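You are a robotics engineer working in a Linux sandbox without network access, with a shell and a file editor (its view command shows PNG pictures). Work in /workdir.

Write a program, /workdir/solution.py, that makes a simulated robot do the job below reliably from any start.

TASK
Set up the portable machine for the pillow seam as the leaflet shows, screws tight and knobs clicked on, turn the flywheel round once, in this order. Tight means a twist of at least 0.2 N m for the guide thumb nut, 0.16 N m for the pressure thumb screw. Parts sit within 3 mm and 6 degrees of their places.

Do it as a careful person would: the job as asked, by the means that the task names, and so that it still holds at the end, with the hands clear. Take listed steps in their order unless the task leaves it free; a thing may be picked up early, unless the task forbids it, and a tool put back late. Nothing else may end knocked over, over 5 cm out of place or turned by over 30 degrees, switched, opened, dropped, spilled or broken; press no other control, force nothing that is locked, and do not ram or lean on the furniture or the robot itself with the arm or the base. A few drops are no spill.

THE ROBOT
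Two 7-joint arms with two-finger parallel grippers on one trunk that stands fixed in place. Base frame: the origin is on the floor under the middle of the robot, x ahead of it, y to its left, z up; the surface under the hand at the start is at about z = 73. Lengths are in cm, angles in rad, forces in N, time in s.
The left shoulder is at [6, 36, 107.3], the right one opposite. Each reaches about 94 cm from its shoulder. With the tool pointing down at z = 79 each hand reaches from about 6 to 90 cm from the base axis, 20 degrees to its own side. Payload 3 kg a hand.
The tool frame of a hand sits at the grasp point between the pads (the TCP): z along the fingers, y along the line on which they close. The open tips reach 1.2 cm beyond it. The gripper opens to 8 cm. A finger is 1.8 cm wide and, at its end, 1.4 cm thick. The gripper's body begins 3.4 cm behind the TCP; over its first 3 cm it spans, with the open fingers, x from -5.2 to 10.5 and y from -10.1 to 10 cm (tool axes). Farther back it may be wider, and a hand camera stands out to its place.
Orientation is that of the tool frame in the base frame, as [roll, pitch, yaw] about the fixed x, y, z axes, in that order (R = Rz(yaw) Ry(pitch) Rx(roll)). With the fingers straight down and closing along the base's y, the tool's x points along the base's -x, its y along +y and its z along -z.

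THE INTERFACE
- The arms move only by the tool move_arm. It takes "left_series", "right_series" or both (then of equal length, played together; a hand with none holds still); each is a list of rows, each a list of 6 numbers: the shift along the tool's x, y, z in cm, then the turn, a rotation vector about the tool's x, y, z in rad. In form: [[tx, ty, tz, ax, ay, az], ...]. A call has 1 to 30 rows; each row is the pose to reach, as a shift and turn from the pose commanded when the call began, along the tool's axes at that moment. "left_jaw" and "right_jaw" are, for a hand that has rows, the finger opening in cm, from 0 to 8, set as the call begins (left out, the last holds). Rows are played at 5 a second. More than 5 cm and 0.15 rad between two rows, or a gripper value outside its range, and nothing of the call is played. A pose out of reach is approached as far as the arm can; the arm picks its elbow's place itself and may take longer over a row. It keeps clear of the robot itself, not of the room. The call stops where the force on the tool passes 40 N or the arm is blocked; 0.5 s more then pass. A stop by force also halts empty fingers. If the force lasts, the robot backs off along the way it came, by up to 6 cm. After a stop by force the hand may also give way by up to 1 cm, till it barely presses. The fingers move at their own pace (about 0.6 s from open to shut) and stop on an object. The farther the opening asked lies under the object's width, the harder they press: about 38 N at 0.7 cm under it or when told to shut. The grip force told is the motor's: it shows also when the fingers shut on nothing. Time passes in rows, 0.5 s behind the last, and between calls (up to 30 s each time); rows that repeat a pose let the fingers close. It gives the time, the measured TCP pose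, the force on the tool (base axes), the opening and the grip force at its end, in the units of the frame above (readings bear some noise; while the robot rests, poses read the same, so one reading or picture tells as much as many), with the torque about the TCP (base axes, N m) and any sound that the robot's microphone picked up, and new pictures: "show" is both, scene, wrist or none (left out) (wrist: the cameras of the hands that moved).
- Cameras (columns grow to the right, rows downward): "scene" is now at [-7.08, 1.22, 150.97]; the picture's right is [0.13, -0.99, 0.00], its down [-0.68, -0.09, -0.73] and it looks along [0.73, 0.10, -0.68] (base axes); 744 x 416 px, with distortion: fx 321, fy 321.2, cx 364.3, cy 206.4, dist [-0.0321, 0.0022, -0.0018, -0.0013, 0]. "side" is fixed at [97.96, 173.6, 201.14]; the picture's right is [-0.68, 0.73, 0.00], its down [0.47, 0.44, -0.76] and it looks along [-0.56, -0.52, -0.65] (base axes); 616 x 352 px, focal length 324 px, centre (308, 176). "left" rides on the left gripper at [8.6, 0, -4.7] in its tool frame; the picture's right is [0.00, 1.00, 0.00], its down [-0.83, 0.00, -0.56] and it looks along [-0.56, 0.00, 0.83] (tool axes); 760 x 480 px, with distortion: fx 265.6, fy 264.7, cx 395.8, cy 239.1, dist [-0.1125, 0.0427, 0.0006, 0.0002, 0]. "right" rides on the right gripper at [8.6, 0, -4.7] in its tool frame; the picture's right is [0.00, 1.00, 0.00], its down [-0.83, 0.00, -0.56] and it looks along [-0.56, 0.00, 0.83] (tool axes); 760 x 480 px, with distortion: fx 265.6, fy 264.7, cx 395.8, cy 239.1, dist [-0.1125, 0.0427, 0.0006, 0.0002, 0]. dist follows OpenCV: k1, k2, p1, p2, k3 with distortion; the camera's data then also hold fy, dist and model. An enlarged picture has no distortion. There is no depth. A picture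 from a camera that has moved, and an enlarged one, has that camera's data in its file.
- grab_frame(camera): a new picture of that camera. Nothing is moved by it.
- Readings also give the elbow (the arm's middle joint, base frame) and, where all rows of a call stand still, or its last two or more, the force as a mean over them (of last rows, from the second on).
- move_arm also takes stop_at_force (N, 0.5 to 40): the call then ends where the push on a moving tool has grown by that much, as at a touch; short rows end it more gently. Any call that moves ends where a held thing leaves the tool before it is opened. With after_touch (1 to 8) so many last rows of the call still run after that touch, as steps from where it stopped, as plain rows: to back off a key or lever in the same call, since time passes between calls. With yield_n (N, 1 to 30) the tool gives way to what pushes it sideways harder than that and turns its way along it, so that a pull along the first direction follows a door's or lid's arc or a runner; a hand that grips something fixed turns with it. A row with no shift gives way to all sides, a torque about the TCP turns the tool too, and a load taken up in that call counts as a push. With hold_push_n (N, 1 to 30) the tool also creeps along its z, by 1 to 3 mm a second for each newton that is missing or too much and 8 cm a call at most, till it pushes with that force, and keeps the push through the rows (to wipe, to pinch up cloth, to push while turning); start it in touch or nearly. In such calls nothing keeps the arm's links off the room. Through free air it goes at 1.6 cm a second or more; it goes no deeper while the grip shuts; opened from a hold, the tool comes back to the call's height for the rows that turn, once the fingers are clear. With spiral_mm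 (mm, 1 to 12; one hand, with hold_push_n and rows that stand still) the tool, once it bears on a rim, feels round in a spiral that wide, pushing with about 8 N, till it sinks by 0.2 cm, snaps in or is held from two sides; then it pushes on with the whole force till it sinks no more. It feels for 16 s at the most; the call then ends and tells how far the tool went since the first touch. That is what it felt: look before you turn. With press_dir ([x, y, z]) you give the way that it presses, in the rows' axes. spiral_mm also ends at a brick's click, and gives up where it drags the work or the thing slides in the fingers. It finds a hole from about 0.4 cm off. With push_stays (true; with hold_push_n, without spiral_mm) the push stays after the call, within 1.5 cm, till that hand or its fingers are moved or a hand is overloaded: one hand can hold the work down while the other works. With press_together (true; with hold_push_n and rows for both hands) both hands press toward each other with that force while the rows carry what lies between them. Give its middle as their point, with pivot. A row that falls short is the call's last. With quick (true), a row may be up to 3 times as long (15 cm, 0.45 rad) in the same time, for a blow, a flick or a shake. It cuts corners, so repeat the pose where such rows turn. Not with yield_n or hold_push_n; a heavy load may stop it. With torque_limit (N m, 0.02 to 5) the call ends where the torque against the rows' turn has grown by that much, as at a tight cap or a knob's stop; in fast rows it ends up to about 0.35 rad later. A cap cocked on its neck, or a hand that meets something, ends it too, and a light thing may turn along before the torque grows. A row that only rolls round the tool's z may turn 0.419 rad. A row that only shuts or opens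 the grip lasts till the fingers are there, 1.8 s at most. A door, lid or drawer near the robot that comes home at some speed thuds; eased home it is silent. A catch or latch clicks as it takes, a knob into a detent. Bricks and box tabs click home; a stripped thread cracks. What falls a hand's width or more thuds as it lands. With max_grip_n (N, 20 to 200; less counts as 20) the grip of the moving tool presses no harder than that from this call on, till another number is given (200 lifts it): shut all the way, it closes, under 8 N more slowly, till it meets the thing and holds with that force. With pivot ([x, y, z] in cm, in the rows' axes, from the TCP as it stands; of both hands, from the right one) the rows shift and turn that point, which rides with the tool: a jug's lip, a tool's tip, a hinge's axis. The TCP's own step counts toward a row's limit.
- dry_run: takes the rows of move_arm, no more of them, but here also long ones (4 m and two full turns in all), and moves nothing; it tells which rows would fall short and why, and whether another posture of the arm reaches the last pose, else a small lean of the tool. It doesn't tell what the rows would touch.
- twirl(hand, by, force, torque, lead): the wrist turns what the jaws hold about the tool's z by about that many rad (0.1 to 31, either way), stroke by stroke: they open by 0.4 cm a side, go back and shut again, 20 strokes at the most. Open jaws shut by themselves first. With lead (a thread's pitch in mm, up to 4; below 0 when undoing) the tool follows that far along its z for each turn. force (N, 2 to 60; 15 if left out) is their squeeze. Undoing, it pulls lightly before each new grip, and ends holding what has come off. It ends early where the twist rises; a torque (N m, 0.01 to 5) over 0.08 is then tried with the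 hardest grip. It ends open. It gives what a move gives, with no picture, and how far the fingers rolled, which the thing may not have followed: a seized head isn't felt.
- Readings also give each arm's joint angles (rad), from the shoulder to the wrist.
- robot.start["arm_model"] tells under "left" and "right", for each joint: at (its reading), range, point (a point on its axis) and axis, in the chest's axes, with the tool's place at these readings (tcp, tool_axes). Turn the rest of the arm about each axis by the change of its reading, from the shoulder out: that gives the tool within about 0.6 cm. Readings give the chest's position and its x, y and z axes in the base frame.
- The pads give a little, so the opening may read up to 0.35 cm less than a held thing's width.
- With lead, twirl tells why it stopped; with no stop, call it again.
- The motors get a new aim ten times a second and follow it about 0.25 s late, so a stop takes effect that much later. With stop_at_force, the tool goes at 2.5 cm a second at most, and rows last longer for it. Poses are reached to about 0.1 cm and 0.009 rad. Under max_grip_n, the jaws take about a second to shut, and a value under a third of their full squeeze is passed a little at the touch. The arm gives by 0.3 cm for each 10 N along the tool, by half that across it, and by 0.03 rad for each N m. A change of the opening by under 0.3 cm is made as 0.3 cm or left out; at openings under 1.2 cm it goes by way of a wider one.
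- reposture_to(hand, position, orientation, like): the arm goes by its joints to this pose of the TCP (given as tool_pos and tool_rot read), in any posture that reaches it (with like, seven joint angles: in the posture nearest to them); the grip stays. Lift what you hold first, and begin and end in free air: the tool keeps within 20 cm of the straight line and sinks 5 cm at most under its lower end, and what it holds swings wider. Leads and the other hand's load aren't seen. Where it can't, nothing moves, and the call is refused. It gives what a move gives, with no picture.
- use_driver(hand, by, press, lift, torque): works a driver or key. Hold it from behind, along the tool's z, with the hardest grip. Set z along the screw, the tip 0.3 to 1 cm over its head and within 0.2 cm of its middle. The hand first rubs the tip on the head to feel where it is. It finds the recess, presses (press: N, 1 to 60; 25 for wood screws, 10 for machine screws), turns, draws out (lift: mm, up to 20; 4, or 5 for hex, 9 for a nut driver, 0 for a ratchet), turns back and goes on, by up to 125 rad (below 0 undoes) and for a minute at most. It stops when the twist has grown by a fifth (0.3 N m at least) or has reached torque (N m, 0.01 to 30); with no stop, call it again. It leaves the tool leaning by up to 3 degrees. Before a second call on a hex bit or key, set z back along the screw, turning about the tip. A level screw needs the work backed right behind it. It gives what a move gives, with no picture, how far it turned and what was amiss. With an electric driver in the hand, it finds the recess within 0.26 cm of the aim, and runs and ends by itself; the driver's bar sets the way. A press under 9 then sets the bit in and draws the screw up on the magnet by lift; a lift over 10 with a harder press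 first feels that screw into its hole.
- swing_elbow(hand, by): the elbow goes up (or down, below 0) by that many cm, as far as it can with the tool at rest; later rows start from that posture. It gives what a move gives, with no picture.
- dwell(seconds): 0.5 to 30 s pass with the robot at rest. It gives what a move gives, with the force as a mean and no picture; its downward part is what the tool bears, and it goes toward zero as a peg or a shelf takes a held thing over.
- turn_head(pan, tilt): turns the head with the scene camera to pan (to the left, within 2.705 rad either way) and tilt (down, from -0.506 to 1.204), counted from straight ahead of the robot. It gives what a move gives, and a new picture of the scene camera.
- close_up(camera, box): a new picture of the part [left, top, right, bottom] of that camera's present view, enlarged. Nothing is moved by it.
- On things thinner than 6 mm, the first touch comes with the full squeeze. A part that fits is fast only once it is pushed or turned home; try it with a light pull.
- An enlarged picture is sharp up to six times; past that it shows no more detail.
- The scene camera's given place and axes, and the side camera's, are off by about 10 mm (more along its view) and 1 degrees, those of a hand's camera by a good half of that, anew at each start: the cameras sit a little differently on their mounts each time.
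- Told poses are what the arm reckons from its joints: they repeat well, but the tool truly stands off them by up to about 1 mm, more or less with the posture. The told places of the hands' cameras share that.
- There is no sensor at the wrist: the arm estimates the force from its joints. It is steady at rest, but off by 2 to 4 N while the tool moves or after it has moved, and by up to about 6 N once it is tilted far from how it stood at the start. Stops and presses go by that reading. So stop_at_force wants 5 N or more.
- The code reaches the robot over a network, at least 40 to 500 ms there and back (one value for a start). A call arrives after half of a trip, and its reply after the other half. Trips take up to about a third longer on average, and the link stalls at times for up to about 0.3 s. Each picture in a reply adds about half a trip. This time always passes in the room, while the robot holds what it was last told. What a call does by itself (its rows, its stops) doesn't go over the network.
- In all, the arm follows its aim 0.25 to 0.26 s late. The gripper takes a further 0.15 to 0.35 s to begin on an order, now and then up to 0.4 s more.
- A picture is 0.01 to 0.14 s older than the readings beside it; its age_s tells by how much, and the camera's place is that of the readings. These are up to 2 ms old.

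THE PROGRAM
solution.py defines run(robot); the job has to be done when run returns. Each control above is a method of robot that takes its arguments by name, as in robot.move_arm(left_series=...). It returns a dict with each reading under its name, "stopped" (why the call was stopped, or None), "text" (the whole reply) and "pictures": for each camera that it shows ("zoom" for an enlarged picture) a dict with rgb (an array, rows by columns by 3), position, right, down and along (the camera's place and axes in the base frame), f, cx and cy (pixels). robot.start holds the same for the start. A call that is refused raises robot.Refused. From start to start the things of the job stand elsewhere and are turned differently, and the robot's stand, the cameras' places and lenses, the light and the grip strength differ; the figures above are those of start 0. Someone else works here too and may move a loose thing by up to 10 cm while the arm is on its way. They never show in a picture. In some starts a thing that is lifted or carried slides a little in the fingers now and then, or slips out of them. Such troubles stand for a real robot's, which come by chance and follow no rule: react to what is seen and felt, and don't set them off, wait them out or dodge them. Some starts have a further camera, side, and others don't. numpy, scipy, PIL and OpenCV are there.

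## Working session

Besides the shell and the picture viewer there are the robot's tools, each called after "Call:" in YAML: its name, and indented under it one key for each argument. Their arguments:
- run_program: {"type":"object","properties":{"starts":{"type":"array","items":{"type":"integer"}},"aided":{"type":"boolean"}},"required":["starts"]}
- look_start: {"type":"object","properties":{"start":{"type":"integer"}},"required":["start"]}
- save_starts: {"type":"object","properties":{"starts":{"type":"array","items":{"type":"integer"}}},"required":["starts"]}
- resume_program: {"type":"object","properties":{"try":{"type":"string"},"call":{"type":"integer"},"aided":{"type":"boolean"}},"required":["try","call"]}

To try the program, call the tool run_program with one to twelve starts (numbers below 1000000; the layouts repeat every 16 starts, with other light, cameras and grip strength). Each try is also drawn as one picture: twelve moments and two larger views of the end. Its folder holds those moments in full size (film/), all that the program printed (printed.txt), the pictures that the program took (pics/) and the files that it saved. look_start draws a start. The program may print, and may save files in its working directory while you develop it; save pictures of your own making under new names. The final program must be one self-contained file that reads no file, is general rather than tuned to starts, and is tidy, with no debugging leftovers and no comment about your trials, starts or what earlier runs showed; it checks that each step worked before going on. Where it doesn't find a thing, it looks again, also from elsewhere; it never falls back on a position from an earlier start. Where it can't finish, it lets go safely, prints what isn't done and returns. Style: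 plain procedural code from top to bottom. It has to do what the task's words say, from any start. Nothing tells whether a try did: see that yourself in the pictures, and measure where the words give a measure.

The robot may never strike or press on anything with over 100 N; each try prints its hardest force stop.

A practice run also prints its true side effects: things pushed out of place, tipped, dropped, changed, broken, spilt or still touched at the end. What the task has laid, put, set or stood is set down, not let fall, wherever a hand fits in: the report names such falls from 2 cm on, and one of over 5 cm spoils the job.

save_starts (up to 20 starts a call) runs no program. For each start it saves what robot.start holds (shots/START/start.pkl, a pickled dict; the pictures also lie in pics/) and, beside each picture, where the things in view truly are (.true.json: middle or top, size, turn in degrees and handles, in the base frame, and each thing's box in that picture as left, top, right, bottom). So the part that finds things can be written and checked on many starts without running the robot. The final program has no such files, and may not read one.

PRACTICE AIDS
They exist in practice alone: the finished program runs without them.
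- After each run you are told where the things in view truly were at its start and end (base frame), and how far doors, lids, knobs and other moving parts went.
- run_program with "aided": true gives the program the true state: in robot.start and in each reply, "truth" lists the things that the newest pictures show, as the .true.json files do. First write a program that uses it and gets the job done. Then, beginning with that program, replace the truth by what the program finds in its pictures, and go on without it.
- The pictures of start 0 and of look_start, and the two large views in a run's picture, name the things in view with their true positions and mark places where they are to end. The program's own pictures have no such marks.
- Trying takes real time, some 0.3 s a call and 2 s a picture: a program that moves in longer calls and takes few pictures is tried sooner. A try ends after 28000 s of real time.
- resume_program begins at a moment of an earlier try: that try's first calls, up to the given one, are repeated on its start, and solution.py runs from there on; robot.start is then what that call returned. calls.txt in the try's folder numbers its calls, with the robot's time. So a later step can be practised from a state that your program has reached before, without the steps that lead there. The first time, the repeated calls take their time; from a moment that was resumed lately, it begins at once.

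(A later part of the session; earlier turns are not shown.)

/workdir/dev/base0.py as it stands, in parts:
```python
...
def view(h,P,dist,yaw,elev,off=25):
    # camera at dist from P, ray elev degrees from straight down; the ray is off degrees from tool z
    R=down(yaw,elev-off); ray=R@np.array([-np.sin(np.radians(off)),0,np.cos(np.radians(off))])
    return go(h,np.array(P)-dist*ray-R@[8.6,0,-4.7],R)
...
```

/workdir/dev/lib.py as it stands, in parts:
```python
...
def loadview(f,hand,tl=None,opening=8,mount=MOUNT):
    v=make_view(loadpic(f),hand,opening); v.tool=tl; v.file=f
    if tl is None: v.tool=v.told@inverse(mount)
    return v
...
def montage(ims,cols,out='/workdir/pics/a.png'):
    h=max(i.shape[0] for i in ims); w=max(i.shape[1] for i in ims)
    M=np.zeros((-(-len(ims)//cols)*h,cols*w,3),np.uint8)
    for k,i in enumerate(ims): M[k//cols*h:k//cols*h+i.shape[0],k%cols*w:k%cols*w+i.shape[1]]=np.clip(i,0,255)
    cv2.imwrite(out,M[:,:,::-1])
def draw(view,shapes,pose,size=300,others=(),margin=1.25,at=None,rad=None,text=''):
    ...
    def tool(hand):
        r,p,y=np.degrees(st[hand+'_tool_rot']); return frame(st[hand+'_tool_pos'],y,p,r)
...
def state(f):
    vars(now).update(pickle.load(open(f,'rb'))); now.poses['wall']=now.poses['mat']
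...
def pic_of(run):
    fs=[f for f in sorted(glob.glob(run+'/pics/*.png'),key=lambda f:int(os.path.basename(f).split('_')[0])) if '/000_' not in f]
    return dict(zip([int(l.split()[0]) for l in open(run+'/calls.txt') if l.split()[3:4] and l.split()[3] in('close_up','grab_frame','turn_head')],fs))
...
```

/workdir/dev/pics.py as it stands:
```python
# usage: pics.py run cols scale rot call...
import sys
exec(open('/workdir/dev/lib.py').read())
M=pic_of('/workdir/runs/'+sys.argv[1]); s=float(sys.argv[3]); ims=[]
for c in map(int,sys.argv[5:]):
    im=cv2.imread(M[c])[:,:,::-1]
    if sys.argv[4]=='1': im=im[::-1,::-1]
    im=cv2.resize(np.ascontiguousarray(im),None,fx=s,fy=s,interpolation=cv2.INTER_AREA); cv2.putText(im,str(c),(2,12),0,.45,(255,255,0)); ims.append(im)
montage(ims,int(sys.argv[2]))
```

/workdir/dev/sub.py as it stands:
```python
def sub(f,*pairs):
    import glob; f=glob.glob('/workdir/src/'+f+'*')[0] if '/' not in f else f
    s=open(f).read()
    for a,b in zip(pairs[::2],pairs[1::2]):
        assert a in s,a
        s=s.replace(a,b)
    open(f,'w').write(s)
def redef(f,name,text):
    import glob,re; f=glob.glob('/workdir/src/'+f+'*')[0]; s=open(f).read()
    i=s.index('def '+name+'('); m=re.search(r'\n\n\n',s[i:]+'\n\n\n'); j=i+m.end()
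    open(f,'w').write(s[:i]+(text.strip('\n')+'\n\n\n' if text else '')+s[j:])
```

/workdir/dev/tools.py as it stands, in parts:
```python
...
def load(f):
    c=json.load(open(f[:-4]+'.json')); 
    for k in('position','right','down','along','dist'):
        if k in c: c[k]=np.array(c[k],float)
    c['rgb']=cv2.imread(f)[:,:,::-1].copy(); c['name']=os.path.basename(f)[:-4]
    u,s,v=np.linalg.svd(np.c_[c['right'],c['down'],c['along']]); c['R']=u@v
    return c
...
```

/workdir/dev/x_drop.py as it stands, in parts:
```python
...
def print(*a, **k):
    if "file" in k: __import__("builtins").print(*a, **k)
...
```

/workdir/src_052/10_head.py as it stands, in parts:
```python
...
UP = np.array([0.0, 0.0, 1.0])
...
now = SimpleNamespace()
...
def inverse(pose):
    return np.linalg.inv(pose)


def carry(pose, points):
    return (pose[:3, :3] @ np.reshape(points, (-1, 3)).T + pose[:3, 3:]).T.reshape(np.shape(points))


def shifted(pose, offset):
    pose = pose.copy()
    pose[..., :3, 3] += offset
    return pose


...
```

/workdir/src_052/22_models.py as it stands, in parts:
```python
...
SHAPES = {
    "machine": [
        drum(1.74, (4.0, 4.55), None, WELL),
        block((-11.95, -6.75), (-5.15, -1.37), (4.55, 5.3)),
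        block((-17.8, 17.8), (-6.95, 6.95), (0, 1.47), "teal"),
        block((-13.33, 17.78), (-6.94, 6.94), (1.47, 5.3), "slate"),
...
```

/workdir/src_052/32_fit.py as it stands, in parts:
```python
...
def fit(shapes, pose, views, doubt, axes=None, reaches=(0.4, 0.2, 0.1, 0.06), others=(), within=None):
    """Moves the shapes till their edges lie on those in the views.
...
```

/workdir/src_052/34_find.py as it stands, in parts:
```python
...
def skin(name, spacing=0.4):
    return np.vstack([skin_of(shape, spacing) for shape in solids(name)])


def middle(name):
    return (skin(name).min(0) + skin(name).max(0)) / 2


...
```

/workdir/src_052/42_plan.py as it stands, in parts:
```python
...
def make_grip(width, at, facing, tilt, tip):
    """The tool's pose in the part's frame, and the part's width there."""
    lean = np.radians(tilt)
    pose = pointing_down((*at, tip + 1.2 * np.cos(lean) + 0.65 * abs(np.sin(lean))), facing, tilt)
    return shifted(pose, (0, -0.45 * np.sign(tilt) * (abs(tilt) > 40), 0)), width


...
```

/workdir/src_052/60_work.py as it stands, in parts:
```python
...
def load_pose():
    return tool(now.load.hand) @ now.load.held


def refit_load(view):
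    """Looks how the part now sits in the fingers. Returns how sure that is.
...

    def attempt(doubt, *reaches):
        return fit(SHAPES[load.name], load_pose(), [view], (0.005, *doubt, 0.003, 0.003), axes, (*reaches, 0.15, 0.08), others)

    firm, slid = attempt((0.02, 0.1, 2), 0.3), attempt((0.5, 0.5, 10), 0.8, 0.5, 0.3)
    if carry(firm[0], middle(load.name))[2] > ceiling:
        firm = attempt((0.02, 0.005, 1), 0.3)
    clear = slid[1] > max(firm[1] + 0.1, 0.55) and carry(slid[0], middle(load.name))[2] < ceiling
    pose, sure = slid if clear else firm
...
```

```bash
cd /workdir; python3 dev/pics.py 052_start211 4 0.5 1 733 740 744 749 783 787 795 800 833 837 846 848; cat runs/052_start211/printed.txt | cut -c1-60; sed -n '733,757p;795,808p' runs/052_start211/calls.txt | awk '{printf "%s:%s ",$1,$2}'
```

```text
pin: the pin has turned in the fingers
pin: stopped in row 2 (right hand): the force on the tool ch
pin: stopped in row 3 (right hand): the force on the tool ch
pin: stopped in row 1 (left hand): the force on the tool cha
pin: stopped in row 2 (left hand): the force on the tool cha
pin: stopped in row 2 (left hand): the force on the tool cha
The machine is set up and its flywheel turned round once.
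733:1782.5 734:1784.7 735:1786.2 736:1787.7 737:1790.0 738:1792.2 739:1794.3 740:1794.7 741:1800.9 742:1802.4 743:1805.8 744:1806.2 745:1809.9 746:1810.2 747:1814.9 748:1816.4 749:1816.7 750:1818.9 751:1821.0 752:1824.3 753:1825.8 754:1826.1 755:1828.6 756:1830.2 757:1832.5 795:1898.5 796:1900.5 797:1903.1 798:1908.5 799:1910.0 800:1910.3 801:1912.5 802:1914.7 803:1917.9 804:1919.4 805:1919.8 806:1922.1 807:1923.7 808:1925.9 
```

View /workdir/pics/a.png

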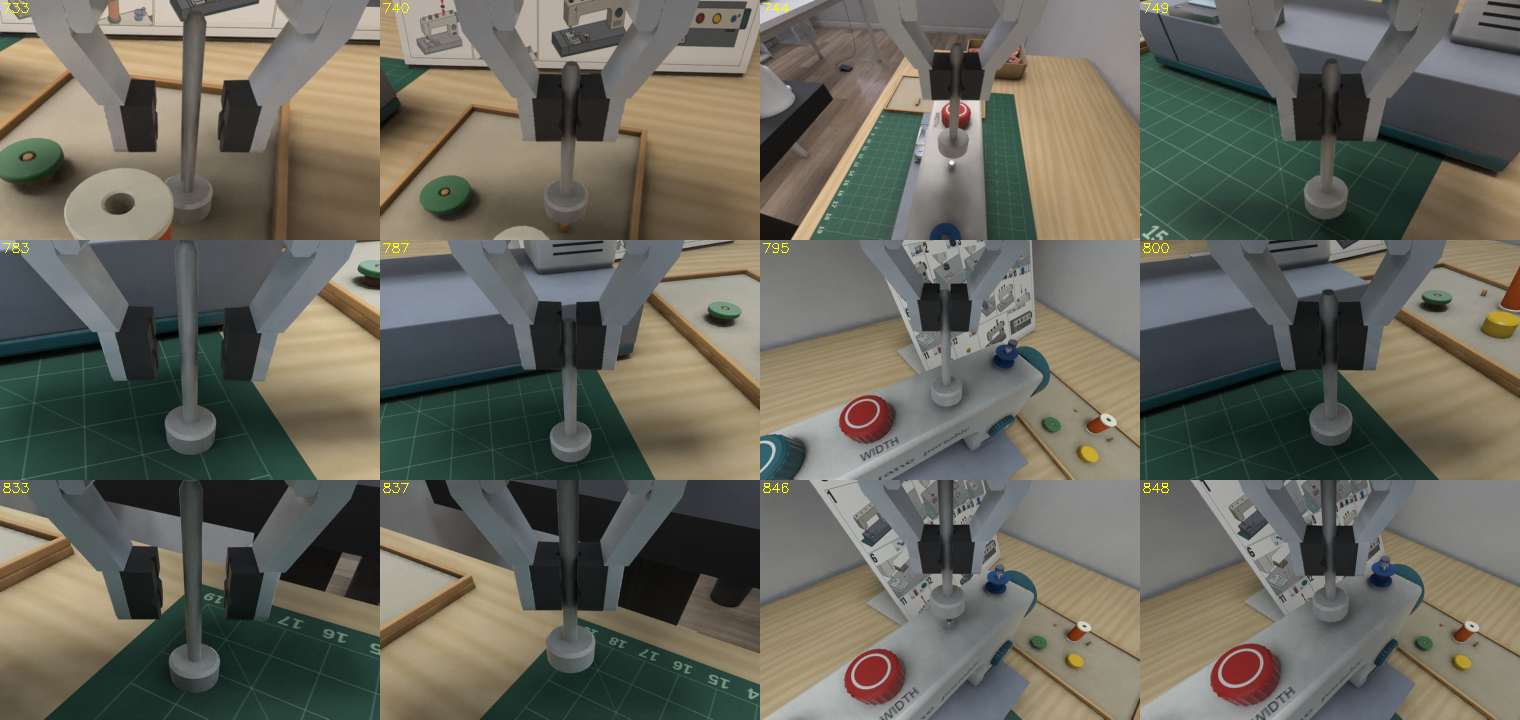

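```bash
cd /workdir; for f in runs/04[1-9]_*/log.txt runs/05[03]_*/log.txt; do awk -v f=$f '/plan pin.*\) y[-0-9]+ t-?(7|9)[0-9] m[-0-9.]+ False/{p=1; split(f,a,"/"); printf "%s %s %s: ", a[2], $(NF-3), $(NF-2); next} p&&/route/{printf ($4=="None")?"travel ":"route "} p&&/posture/{s=$0; sub(/.*posture/,"",s); gsub(/ +/," ",s); printf "%s ", s} p&&/lowered|SETBACK/{print ($3=="lowered")?"ok":substr($0,20,60); p=0}' $f; done | cut -c1-190 | tail -22
```

```text
043_start161 y160 t-75: K dropped
043_start162 y-180 t-75: travel  [ 1.22 0.86 -0.6 1.87 -2.14 0.66 -0.14] [ 1.29 0.89 -0.68 1.87 -2.11 0.61 -0.11] ok
044_start164 y163 t-75:  the pin is not where it was
044_start165 y-170 t-75: route  [ 1.02 0.81 -0.39 1.82 -2.41 0.71 -0.14] [ 1.18 0.88 -0.57 1.8 -2.37 0.63 -0.04] ok
044_start168 y-179 t-75: travel  [ 1.25 0.88 -0.64 1.86 -2.11 0.64 -0.13] [ 1.3 0.92 -0.7 1.85 -2.08 0.59 -0.12] ok
044_start169 y161 t-75: route  [ 1.06 0.89 -0.28 1.68 -1.6 0.97 -0.6 ] [ 1.67 1.35 -1.09 1.74 -0.72 0.41 -0.88] ok
044_start170 y171 t-75: route  [ 1.06 0.67 -0.29 2.07 -1.98 0.96 -0.31] [ 1.45 0.82 -0.7 2.05 -1.83 0.71 -0.22] ok
044_start171 y-169 t-75: route  [ 1.39 1.1 -0.87 1.7 -2.39 0.44 0.24] [ 1.12 0.9 -0.54 1.74 -2.42 0.61 -0.03] ok
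049_start177 y155 t-75: route  [ 0.35 0.77 0.49 2. -1.95 1.45 -0.54] [ 1.81 1.28 -1.12 2.06 -0.8 0.36 -0.73] ok
049_start187 y-167 t-75: route  [ 1.42 1.18 -0.93 1.62 -2.41 0.37 0.32] [ 1.11 0.92 -0.53 1.69 -2.44 0.59 -0.03] ok
049_start193 y160 t-75: route  [ 0.32 0.77 0.55 2.04 -2.03 1.45 -0.54] [ 1.89 1.37 -1.17 2.09 -0.74 0.26 -0.76] ok
049_start194 y-178 t-75: travel  [ 1.34 0.81 -0.61 1.98 -2.02 0.72 -0.19] [ 1.42 0.85 -0.69 1.97 -1.98 0.67 -0.16] ok
049_start196 y165 t-75: route  [ 1.37 0.96 -0.54 1.67 -1.4 0.85 -0.63] [ 1.76 1.33 -1.07 1.74 -0.7 0.45 -0.9 ] ok
050_start190 y-180 t-75: route  [ 1.48 1.04 -0.77 1.61 -1.53 0.53 -0.56] [ 1.57 1.13 -0.91 1.62 -1.4 0.42 -0.57] ok
050_start197 y-177 t-75: route  [ 1.63 1.74 -1.26 1.79 0.21 -0.27 -1.6 ] [ 1.32 1.1 -0.82 1.6 -2. 0.41 -0.13] K stopped in row 1 (right hand): the arm was blocked
050_start199 y-179 t-75: route  [ 1.5 1.24 -1.01 1.6 -1.66 0.28 -0.25] [ 1.47 1.2 -0.95 1.6 -1.7 0.33 -0.26] ok
050_start201 y-178 t-75: route  [ 1.59 1.72 -1.41 1.64 -0.74 -0.15 -0.7 ] [ 1.41 1.28 -1.02 1.51 -1.73 0.25 -0.2 ] ok
050_start203 y-170 t-75: route  [ 1.43 1.01 -0.83 1.81 -2.35 0.5 0.17] [ 1.2 0.84 -0.56 1.86 -2.39 0.66 -0.03] ok
050_start204 y-174 t-75: travel  [ 1.5 1.08 -0.85 1.58 -1.69 0.41 -0.4 ] [ 1.54 1.12 -0.91 1.58 -1.64 0.36 -0.4 ] ok
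050_start205 y156 t-75: route  [ 1.31 0.72 -0.52 2.09 -1.57 0.92 -0.39] [ 1.82 1.15 -1.08 2.13 -1.07 0.43 -0.53] ok
050_start206 y-177 t-75: route  [ 1.58 1.08 -0.87 1.65 -1.55 0.45 -0.48] [ 1.58 1.08 -0.88 1.65 -1.55 0.44 -0.48] ok
053_start213 y-178 t-75: route  [ 0.78 0.75 0.01 1.88 -2.22 0.96 -0.42] [ 1.42 0.95 -0.73 1.82 -1.97 0.57 -0.18] ok
```

```bash
cd /workdir; cat > /tmp/e.py <<'E'
exec(open('dev/sub.py').read())
sub('60','''    def attempt(doubt, *reaches):
        return fit(SHAPES[load.name], load_pose(), [view], (0.005, *doubt, 0.003, 0.003), axes, (*reaches, 0.15, 0.08), others)

    firm, slid = attempt((0.02, 0.1, 2), 0.3), attempt((0.5, 0.5, 10), 0.8, 0.5, 0.3)
    if carry(firm[0], middle(load.name))[2] > ceiling:
        firm = attempt((0.02, 0.005, 1), 0.3)
''','''    overhang = carry(load_pose(), skin(load.name))[:, 2].max() - view.tool[2, 3]

    def attempt(sunk, doubt, *reaches):
        return fit(SHAPES[load.name], shifted(load_pose(), -sunk * UP), [view], (0.005, *doubt, 0.003, 0.003), axes,
                   (*reaches, 0.15, 0.08), others)

    firm = attempt(0, (0.02, 0.1, 2), 0.3)
    if carry(firm[0], middle(load.name))[2] > ceiling:
        firm = attempt(0, (0.02, 0.005, 1), 0.3)
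    slid = max((attempt(sunk, (0.5, 0.5, 10), 0.8, 0.5, 0.3) for sunk in np.arange(0, np.clip(overhang, 0.1, 3), 0.7)),
               key=lambda entry: entry[1])
''')
E
python3 /tmp/e.py; cat > /tmp/q.py <<'E'
exec(open('dev/lib.py').read())
state('runs/053_start211/state_pin.pkl'); now.poses={'mat':now.poses['mat']}; M=pic_of('runs/052_start211'); ims=[]
check_grip=lambda:None; log=lambda *a:print(*a[:2])
for hand,calls in (('right',(740,744,749)),('left',(787,791,793,795,800)),(sys.argv[1],(837,842,846,848))):
    held=inverse(make_grip(0.6,(0,0),90,0,2.9)[0])
    now.load=SimpleNamespace(name='pin',hand=hand,held=held,taken=held)
    for c in calls:
        v=loadview(M[c],hand,None,0.6,now.first[hand].mount); v.tool=now.tools[hand]=v.tool@now.tool_error[hand]
        print(c,end=' '); refit_load(v); 
        if c in(740,749,787,795,837): ims.append(draw(v,SHAPES['pin'],load_pose(),300))
montage(ims,5)
E
python3 /tmp/q.py right
```

```text
740 in hand 0.31 0.75 [-0.126  1.736  2.153]
744 in hand 0.75 0.75 [-0.    -0.007 -0.386]
749 in hand 0.78 0.75 [ 0.001 -0.059 -1.821]
787 in hand 0.27 0.85 [0.133 2.488 0.36 ]
791 in hand 0.46 0.67 [-0.184  0.099 10.861]
793 in hand 0.72 0.72 [ 0.    -0.003  0.001]
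795 in hand 0.67 0.72 [-0.001 -0.025 -0.362]
800 in hand 0.27 0.34 [-0.     0.01  -0.667]
837 in hand 0.17 0.18 [0.001 0.021 0.414]
842 in hand 0.12 0.16 [-0.001 -0.04  -0.786]
846 in hand 0.18 0.22 [-0.    -0.019 -0.448]
848 in hand 0.16 0.23 [-0.    -0.014 -0.374]
```

View /workdir/pics/a.png

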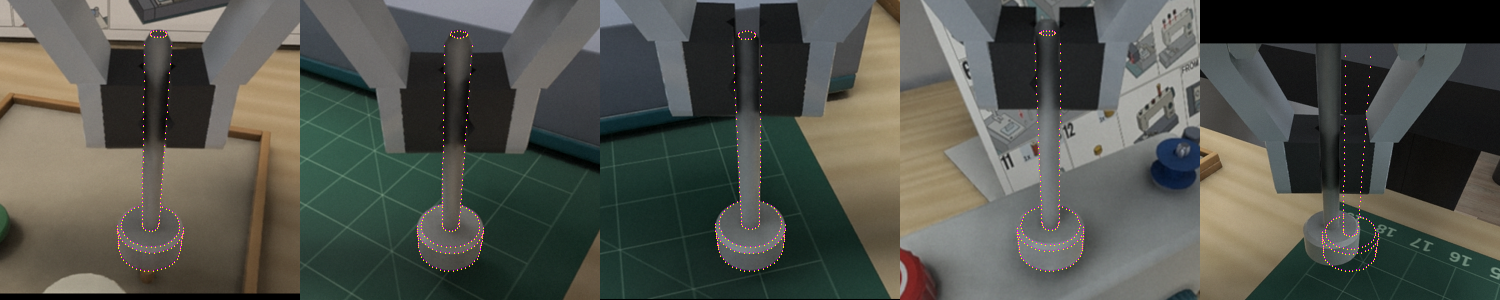

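```bash
cd /workdir && ls && diff -r src src_052; cat dev/build.py; wc -l src/*
```

```text
dev
final_a.py
final_b.py
pics
runs
shots
solution.py
src
src_044
src_050
src_052
start0
summ.py
diff -r src/60_work.py src_052/60_work.py
100c100,101
<     overhang = carry(load_pose(), skin(load.name))[:, 2].max() - view.tool[2, 3]
---
>     def attempt(doubt, *reaches):
>         return fit(SHAPES[load.name], load_pose(), [view], (0.005, *doubt, 0.003, 0.003), axes, (*reaches, 0.15, 0.08), others)
102,106c103
<     def attempt(sunk, doubt, *reaches):
<         return fit(SHAPES[load.name], shifted(load_pose(), -sunk * UP), [view], (0.005, *doubt, 0.003, 0.003), axes,
<                    (*reaches, 0.15, 0.08), others)
< 
<     firm = attempt(0, (0.02, 0.1, 2), 0.3)
---
>     firm, slid = attempt((0.02, 0.1, 2), 0.3), attempt((0.5, 0.5, 10), 0.8, 0.5, 0.3)
108,110c105
<         firm = attempt(0, (0.02, 0.005, 1), 0.3)
<     slid = max((attempt(sunk, (0.5, 0.5, 10), 0.8, 0.5, 0.3) for sunk in np.arange(0, np.clip(overhang, 0.1, 3), 0.7)),
<                key=lambda entry: entry[1])
---
>         firm = attempt((0.02, 0.005, 1), 0.3)
import glob,sys,base64,zlib,pickle,argparse
p=argparse.ArgumentParser(); p.add_argument('--state'); p.add_argument('--stop'); p.add_argument('--skip',default=''); p.add_argument('--extra'); p.add_argument('--final',action='store_true'); a=p.parse_args()
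s=''.join(open(f).read().rstrip('\n')+'\n\n\n' for f in sorted(glob.glob('/workdir/src/*.py'))).rstrip('\n')+'\n'
if a.final: s=''.join(l.replace('# FINAL ','') for l in s.splitlines(True) if '# DEBUG' not in l)
else:
    s+=open('/workdir/dev/debug.py').read()+'STOP=%r; SKIP=%r\n'%(a.stop,a.skip.split(','))
    if a.state:
        b=open(a.state,'rb').read(); s+='STATE=%r\n'%base64.b64encode(zlib.compress(b)); print('resume at call',pickle.loads(b)['calls'])
    if a.extra: s+=open(a.extra).read()
compile(s,'solution.py','exec'); open('/workdir/solution.py','w').write(s)
    93 src/10_head.py
   120 src/20_shapes.py
    86 src/22_models.py
    54 src/24_steps.py
   107 src/30_camera.py
    66 src/32_fit.py
   308 src/34_find.py
   154 src/40_arm.py
   412 src/42_plan.py
   150 src/50_move.py
    88 src/52_survey.py
   580 src/60_work.py
    55 src/90_run.py
  2273 total
```

```bash
cd /workdir && cat src/50_move.py
```

```text
# ---------------------------------------------------------------- moving and looking

def call(control, **arguments):
    reply = getattr(now.robot, control)(**arguments)
    now.calls += 1  # DEBUG
    if "left_tool_pos" in reply:
        note_readings(reply)
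        if now.load and "snap" in (reply.get("heard") or ""):
            now.clicked.add(now.load.name)
        if control != "move_arm" and reply.get("stopped"): log("!! stop", control, reply["stopped"][:90])  # DEBUG
        if reply.get("heard") or [k for k in reply if "reach" in k or "leant" in k]: log("!!", control, reply.get("heard"), [k for k in reply if "reach" in k or "leant" in k])  # DEBUG
    return reply


def note_readings(reply):
    now.readings = reply
    for hand in HANDS:
        roll, pitch, yaw = np.degrees(reply[hand + "_tool_rot"])
        now.tools[hand] = frame(reply[hand + "_tool_pos"], yaw, pitch, roll) @ now.tool_error[hand]


def tool(hand):
    return now.tools[hand]


def joints(hand):
    return np.array(now.readings[hand + "_joint angles"])


def opening(hand):
    return now.readings[hand + "_grip_width"]


def move(hand, *poses, step=4.0, turn_rad=0.13, jaw=None, **options):
    """Moves the tool through the poses. Returns whether it got there without a stop."""
    start, told = tool(hand), inverse(now.tool_error[hand])
    path = [pose for first, last in zip((start,) + poses, poses) for pose in between(first, last, step, turn_rad)]
    path += [poses[-1]] * 2
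    if jaw is not None:
        options[hand + "_jaw"] = float(np.clip(jaw, 0, 8))
    while path:
        rows, path = path[:30], path[30:]
        options[hand + "_series"] = [to_twist(inverse(start @ told) @ pose @ told).tolist() for pose in rows]
        if call("move_arm", **options)["stopped"]:
            log("stopped", now.readings["stopped"][11:60], now.readings[hand + "_ft_force"], "short by", rows[-1][:3, 3] - tool(hand)[:3, 3])  # DEBUG
            return False
        start = rows[-1]
    return True


def go(hand, *poses, **options):
    if not move(hand, *poses, **options):
        raise Setback(now.readings["stopped"].split(";")[0])


def settle(hand, pose):
    """Takes out what is left between the tool's position and that of the pose."""
    for _ in range(3):
        left = pose[:3, 3] - tool(hand)[:3, 3]
        if length(left) > 0.035:
            go(hand, shifted(tool(hand), left))


def ease(hand):
    """Gives way to whatever still pushes on the tool."""
    force = np.array(now.readings[hand + "_ft_force"])
    if length(force) > 8:
        move(hand, shifted(tool(hand), force * GIVE))


def set_jaw(hand, width, force=40):
    """A stop by force halts the fingers, so the order is then given again."""
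    if not any(move(hand, *[tool(hand)] * 3, jaw=width, max_grip_n=force) for _ in range(3)):
        raise Setback(f"the {hand} fingers are held up")


def withdraw(hand):
    """Takes the hand back out the way it came."""
    if hand in now.way_back:
        go(hand, *now.way_back.pop(hand), step=1.2)


def rise(hand):
    withdraw(hand)
    if height_of(tool(hand)) < TRAVEL - 3:
        go(hand, *way_up(hand), step=3)


def reposture(hand, pose, posture):
    try:
        return call("reposture_to", hand=hand, position=pose[:3, 3].tolist(), like=posture.tolist(),
                    orientation=angles_of(pose).tolist())
    except now.robot.Refused:
        log("reposture refused", np.array(now.readings[hand + "_joint angles"]), posture)  # DEBUG
        return None


def swing_to(hand, pose, posture=None):
    """Takes the arm over the table, by its joints, to a pose at the travel height."""
    rise(hand)
    posture = postures_for(hand, pose[None])[0] if posture is None else posture
    if not reposture(hand, pose, posture):
        path = arm_frames(hand, np.linspace(joints(hand), posture, 10)[1:-1])[0]
        path[:, 2, 3] = np.maximum(path[:, 2, 3], pose[2, 3])
        go(hand, *path, pose)
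        reposture(hand, pose, posture)
    if abs(now.readings[hand + "_joint angles"] - posture).max() > 0.15: log("swing off", now.readings[hand + "_joint angles"], posture, now.readings["stopped"])  # DEBUG
    if length(tool(hand)[:3, 3] - pose[:3, 3]) > 2:
        raise Setback(f"the {hand} hand met something on its way")


def park(hand):
    pose = pointing_down((*PARKED[hand], now.table + TRAVEL))
    if length(tool(hand)[:3, 3] - pose[:3, 3]) > 2:
        swing_to(hand, pose)


def travel(hand, pose, posture=None):
    park(other(hand))
    swing_to(hand, pose, posture)


def look(hand, box=None):
    reply = call("close_up", camera=hand, box=box) if box else call("grab_frame", camera=hand)
    view = make_view(reply["pictures"]["zoom" if box else hand], hand, round(opening(hand), 1))
    view.tool = now.tools[hand] = view.told @ inverse(now.first[hand].mount) @ now.tool_error[hand]
    if now.load and now.load.hand == hand:
        view.load = placed(solids(now.load.name), now.load.held)
    return view


def look_at(hand, points):
    """An enlarged view of the points."""
    first = now.first[hand]
    seen = carry(inverse(tool(hand) @ first.mount @ now.mount_error[hand]), points)
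    slopes = np.clip(seen[:, :2] / np.maximum(seen[:, 2:], 1), -1.5, 1.5)
    pixels = cv2.projectPoints(np.c_[slopes, np.ones(len(seen))], np.zeros(3), np.zeros(3), first.lens, first.dist)[0][:, 0]
    half = first.size / 2 * np.clip(np.max((np.ptp(pixels, axis=0) + 24) / first.size), 0.22, 1)
    centre = np.clip((pixels.min(0) + pixels.max(0)) / 2, half, first.size - half)
    return look(hand, np.r_[centre - half, centre + half].astype(int).tolist())


def look_all_round(hand):
    """A whole view and four enlarged ones that tile it."""
    call("dwell", seconds=0.5)
    width, height = now.first[hand].size
    return [look(hand)] + [look(hand, [int(x * width), int(y * height), int((x + 0.4) * width), int((y + 0.4) * height)])
                           for x, y in product((0.12, 0.52), (0, 0.29))]
```

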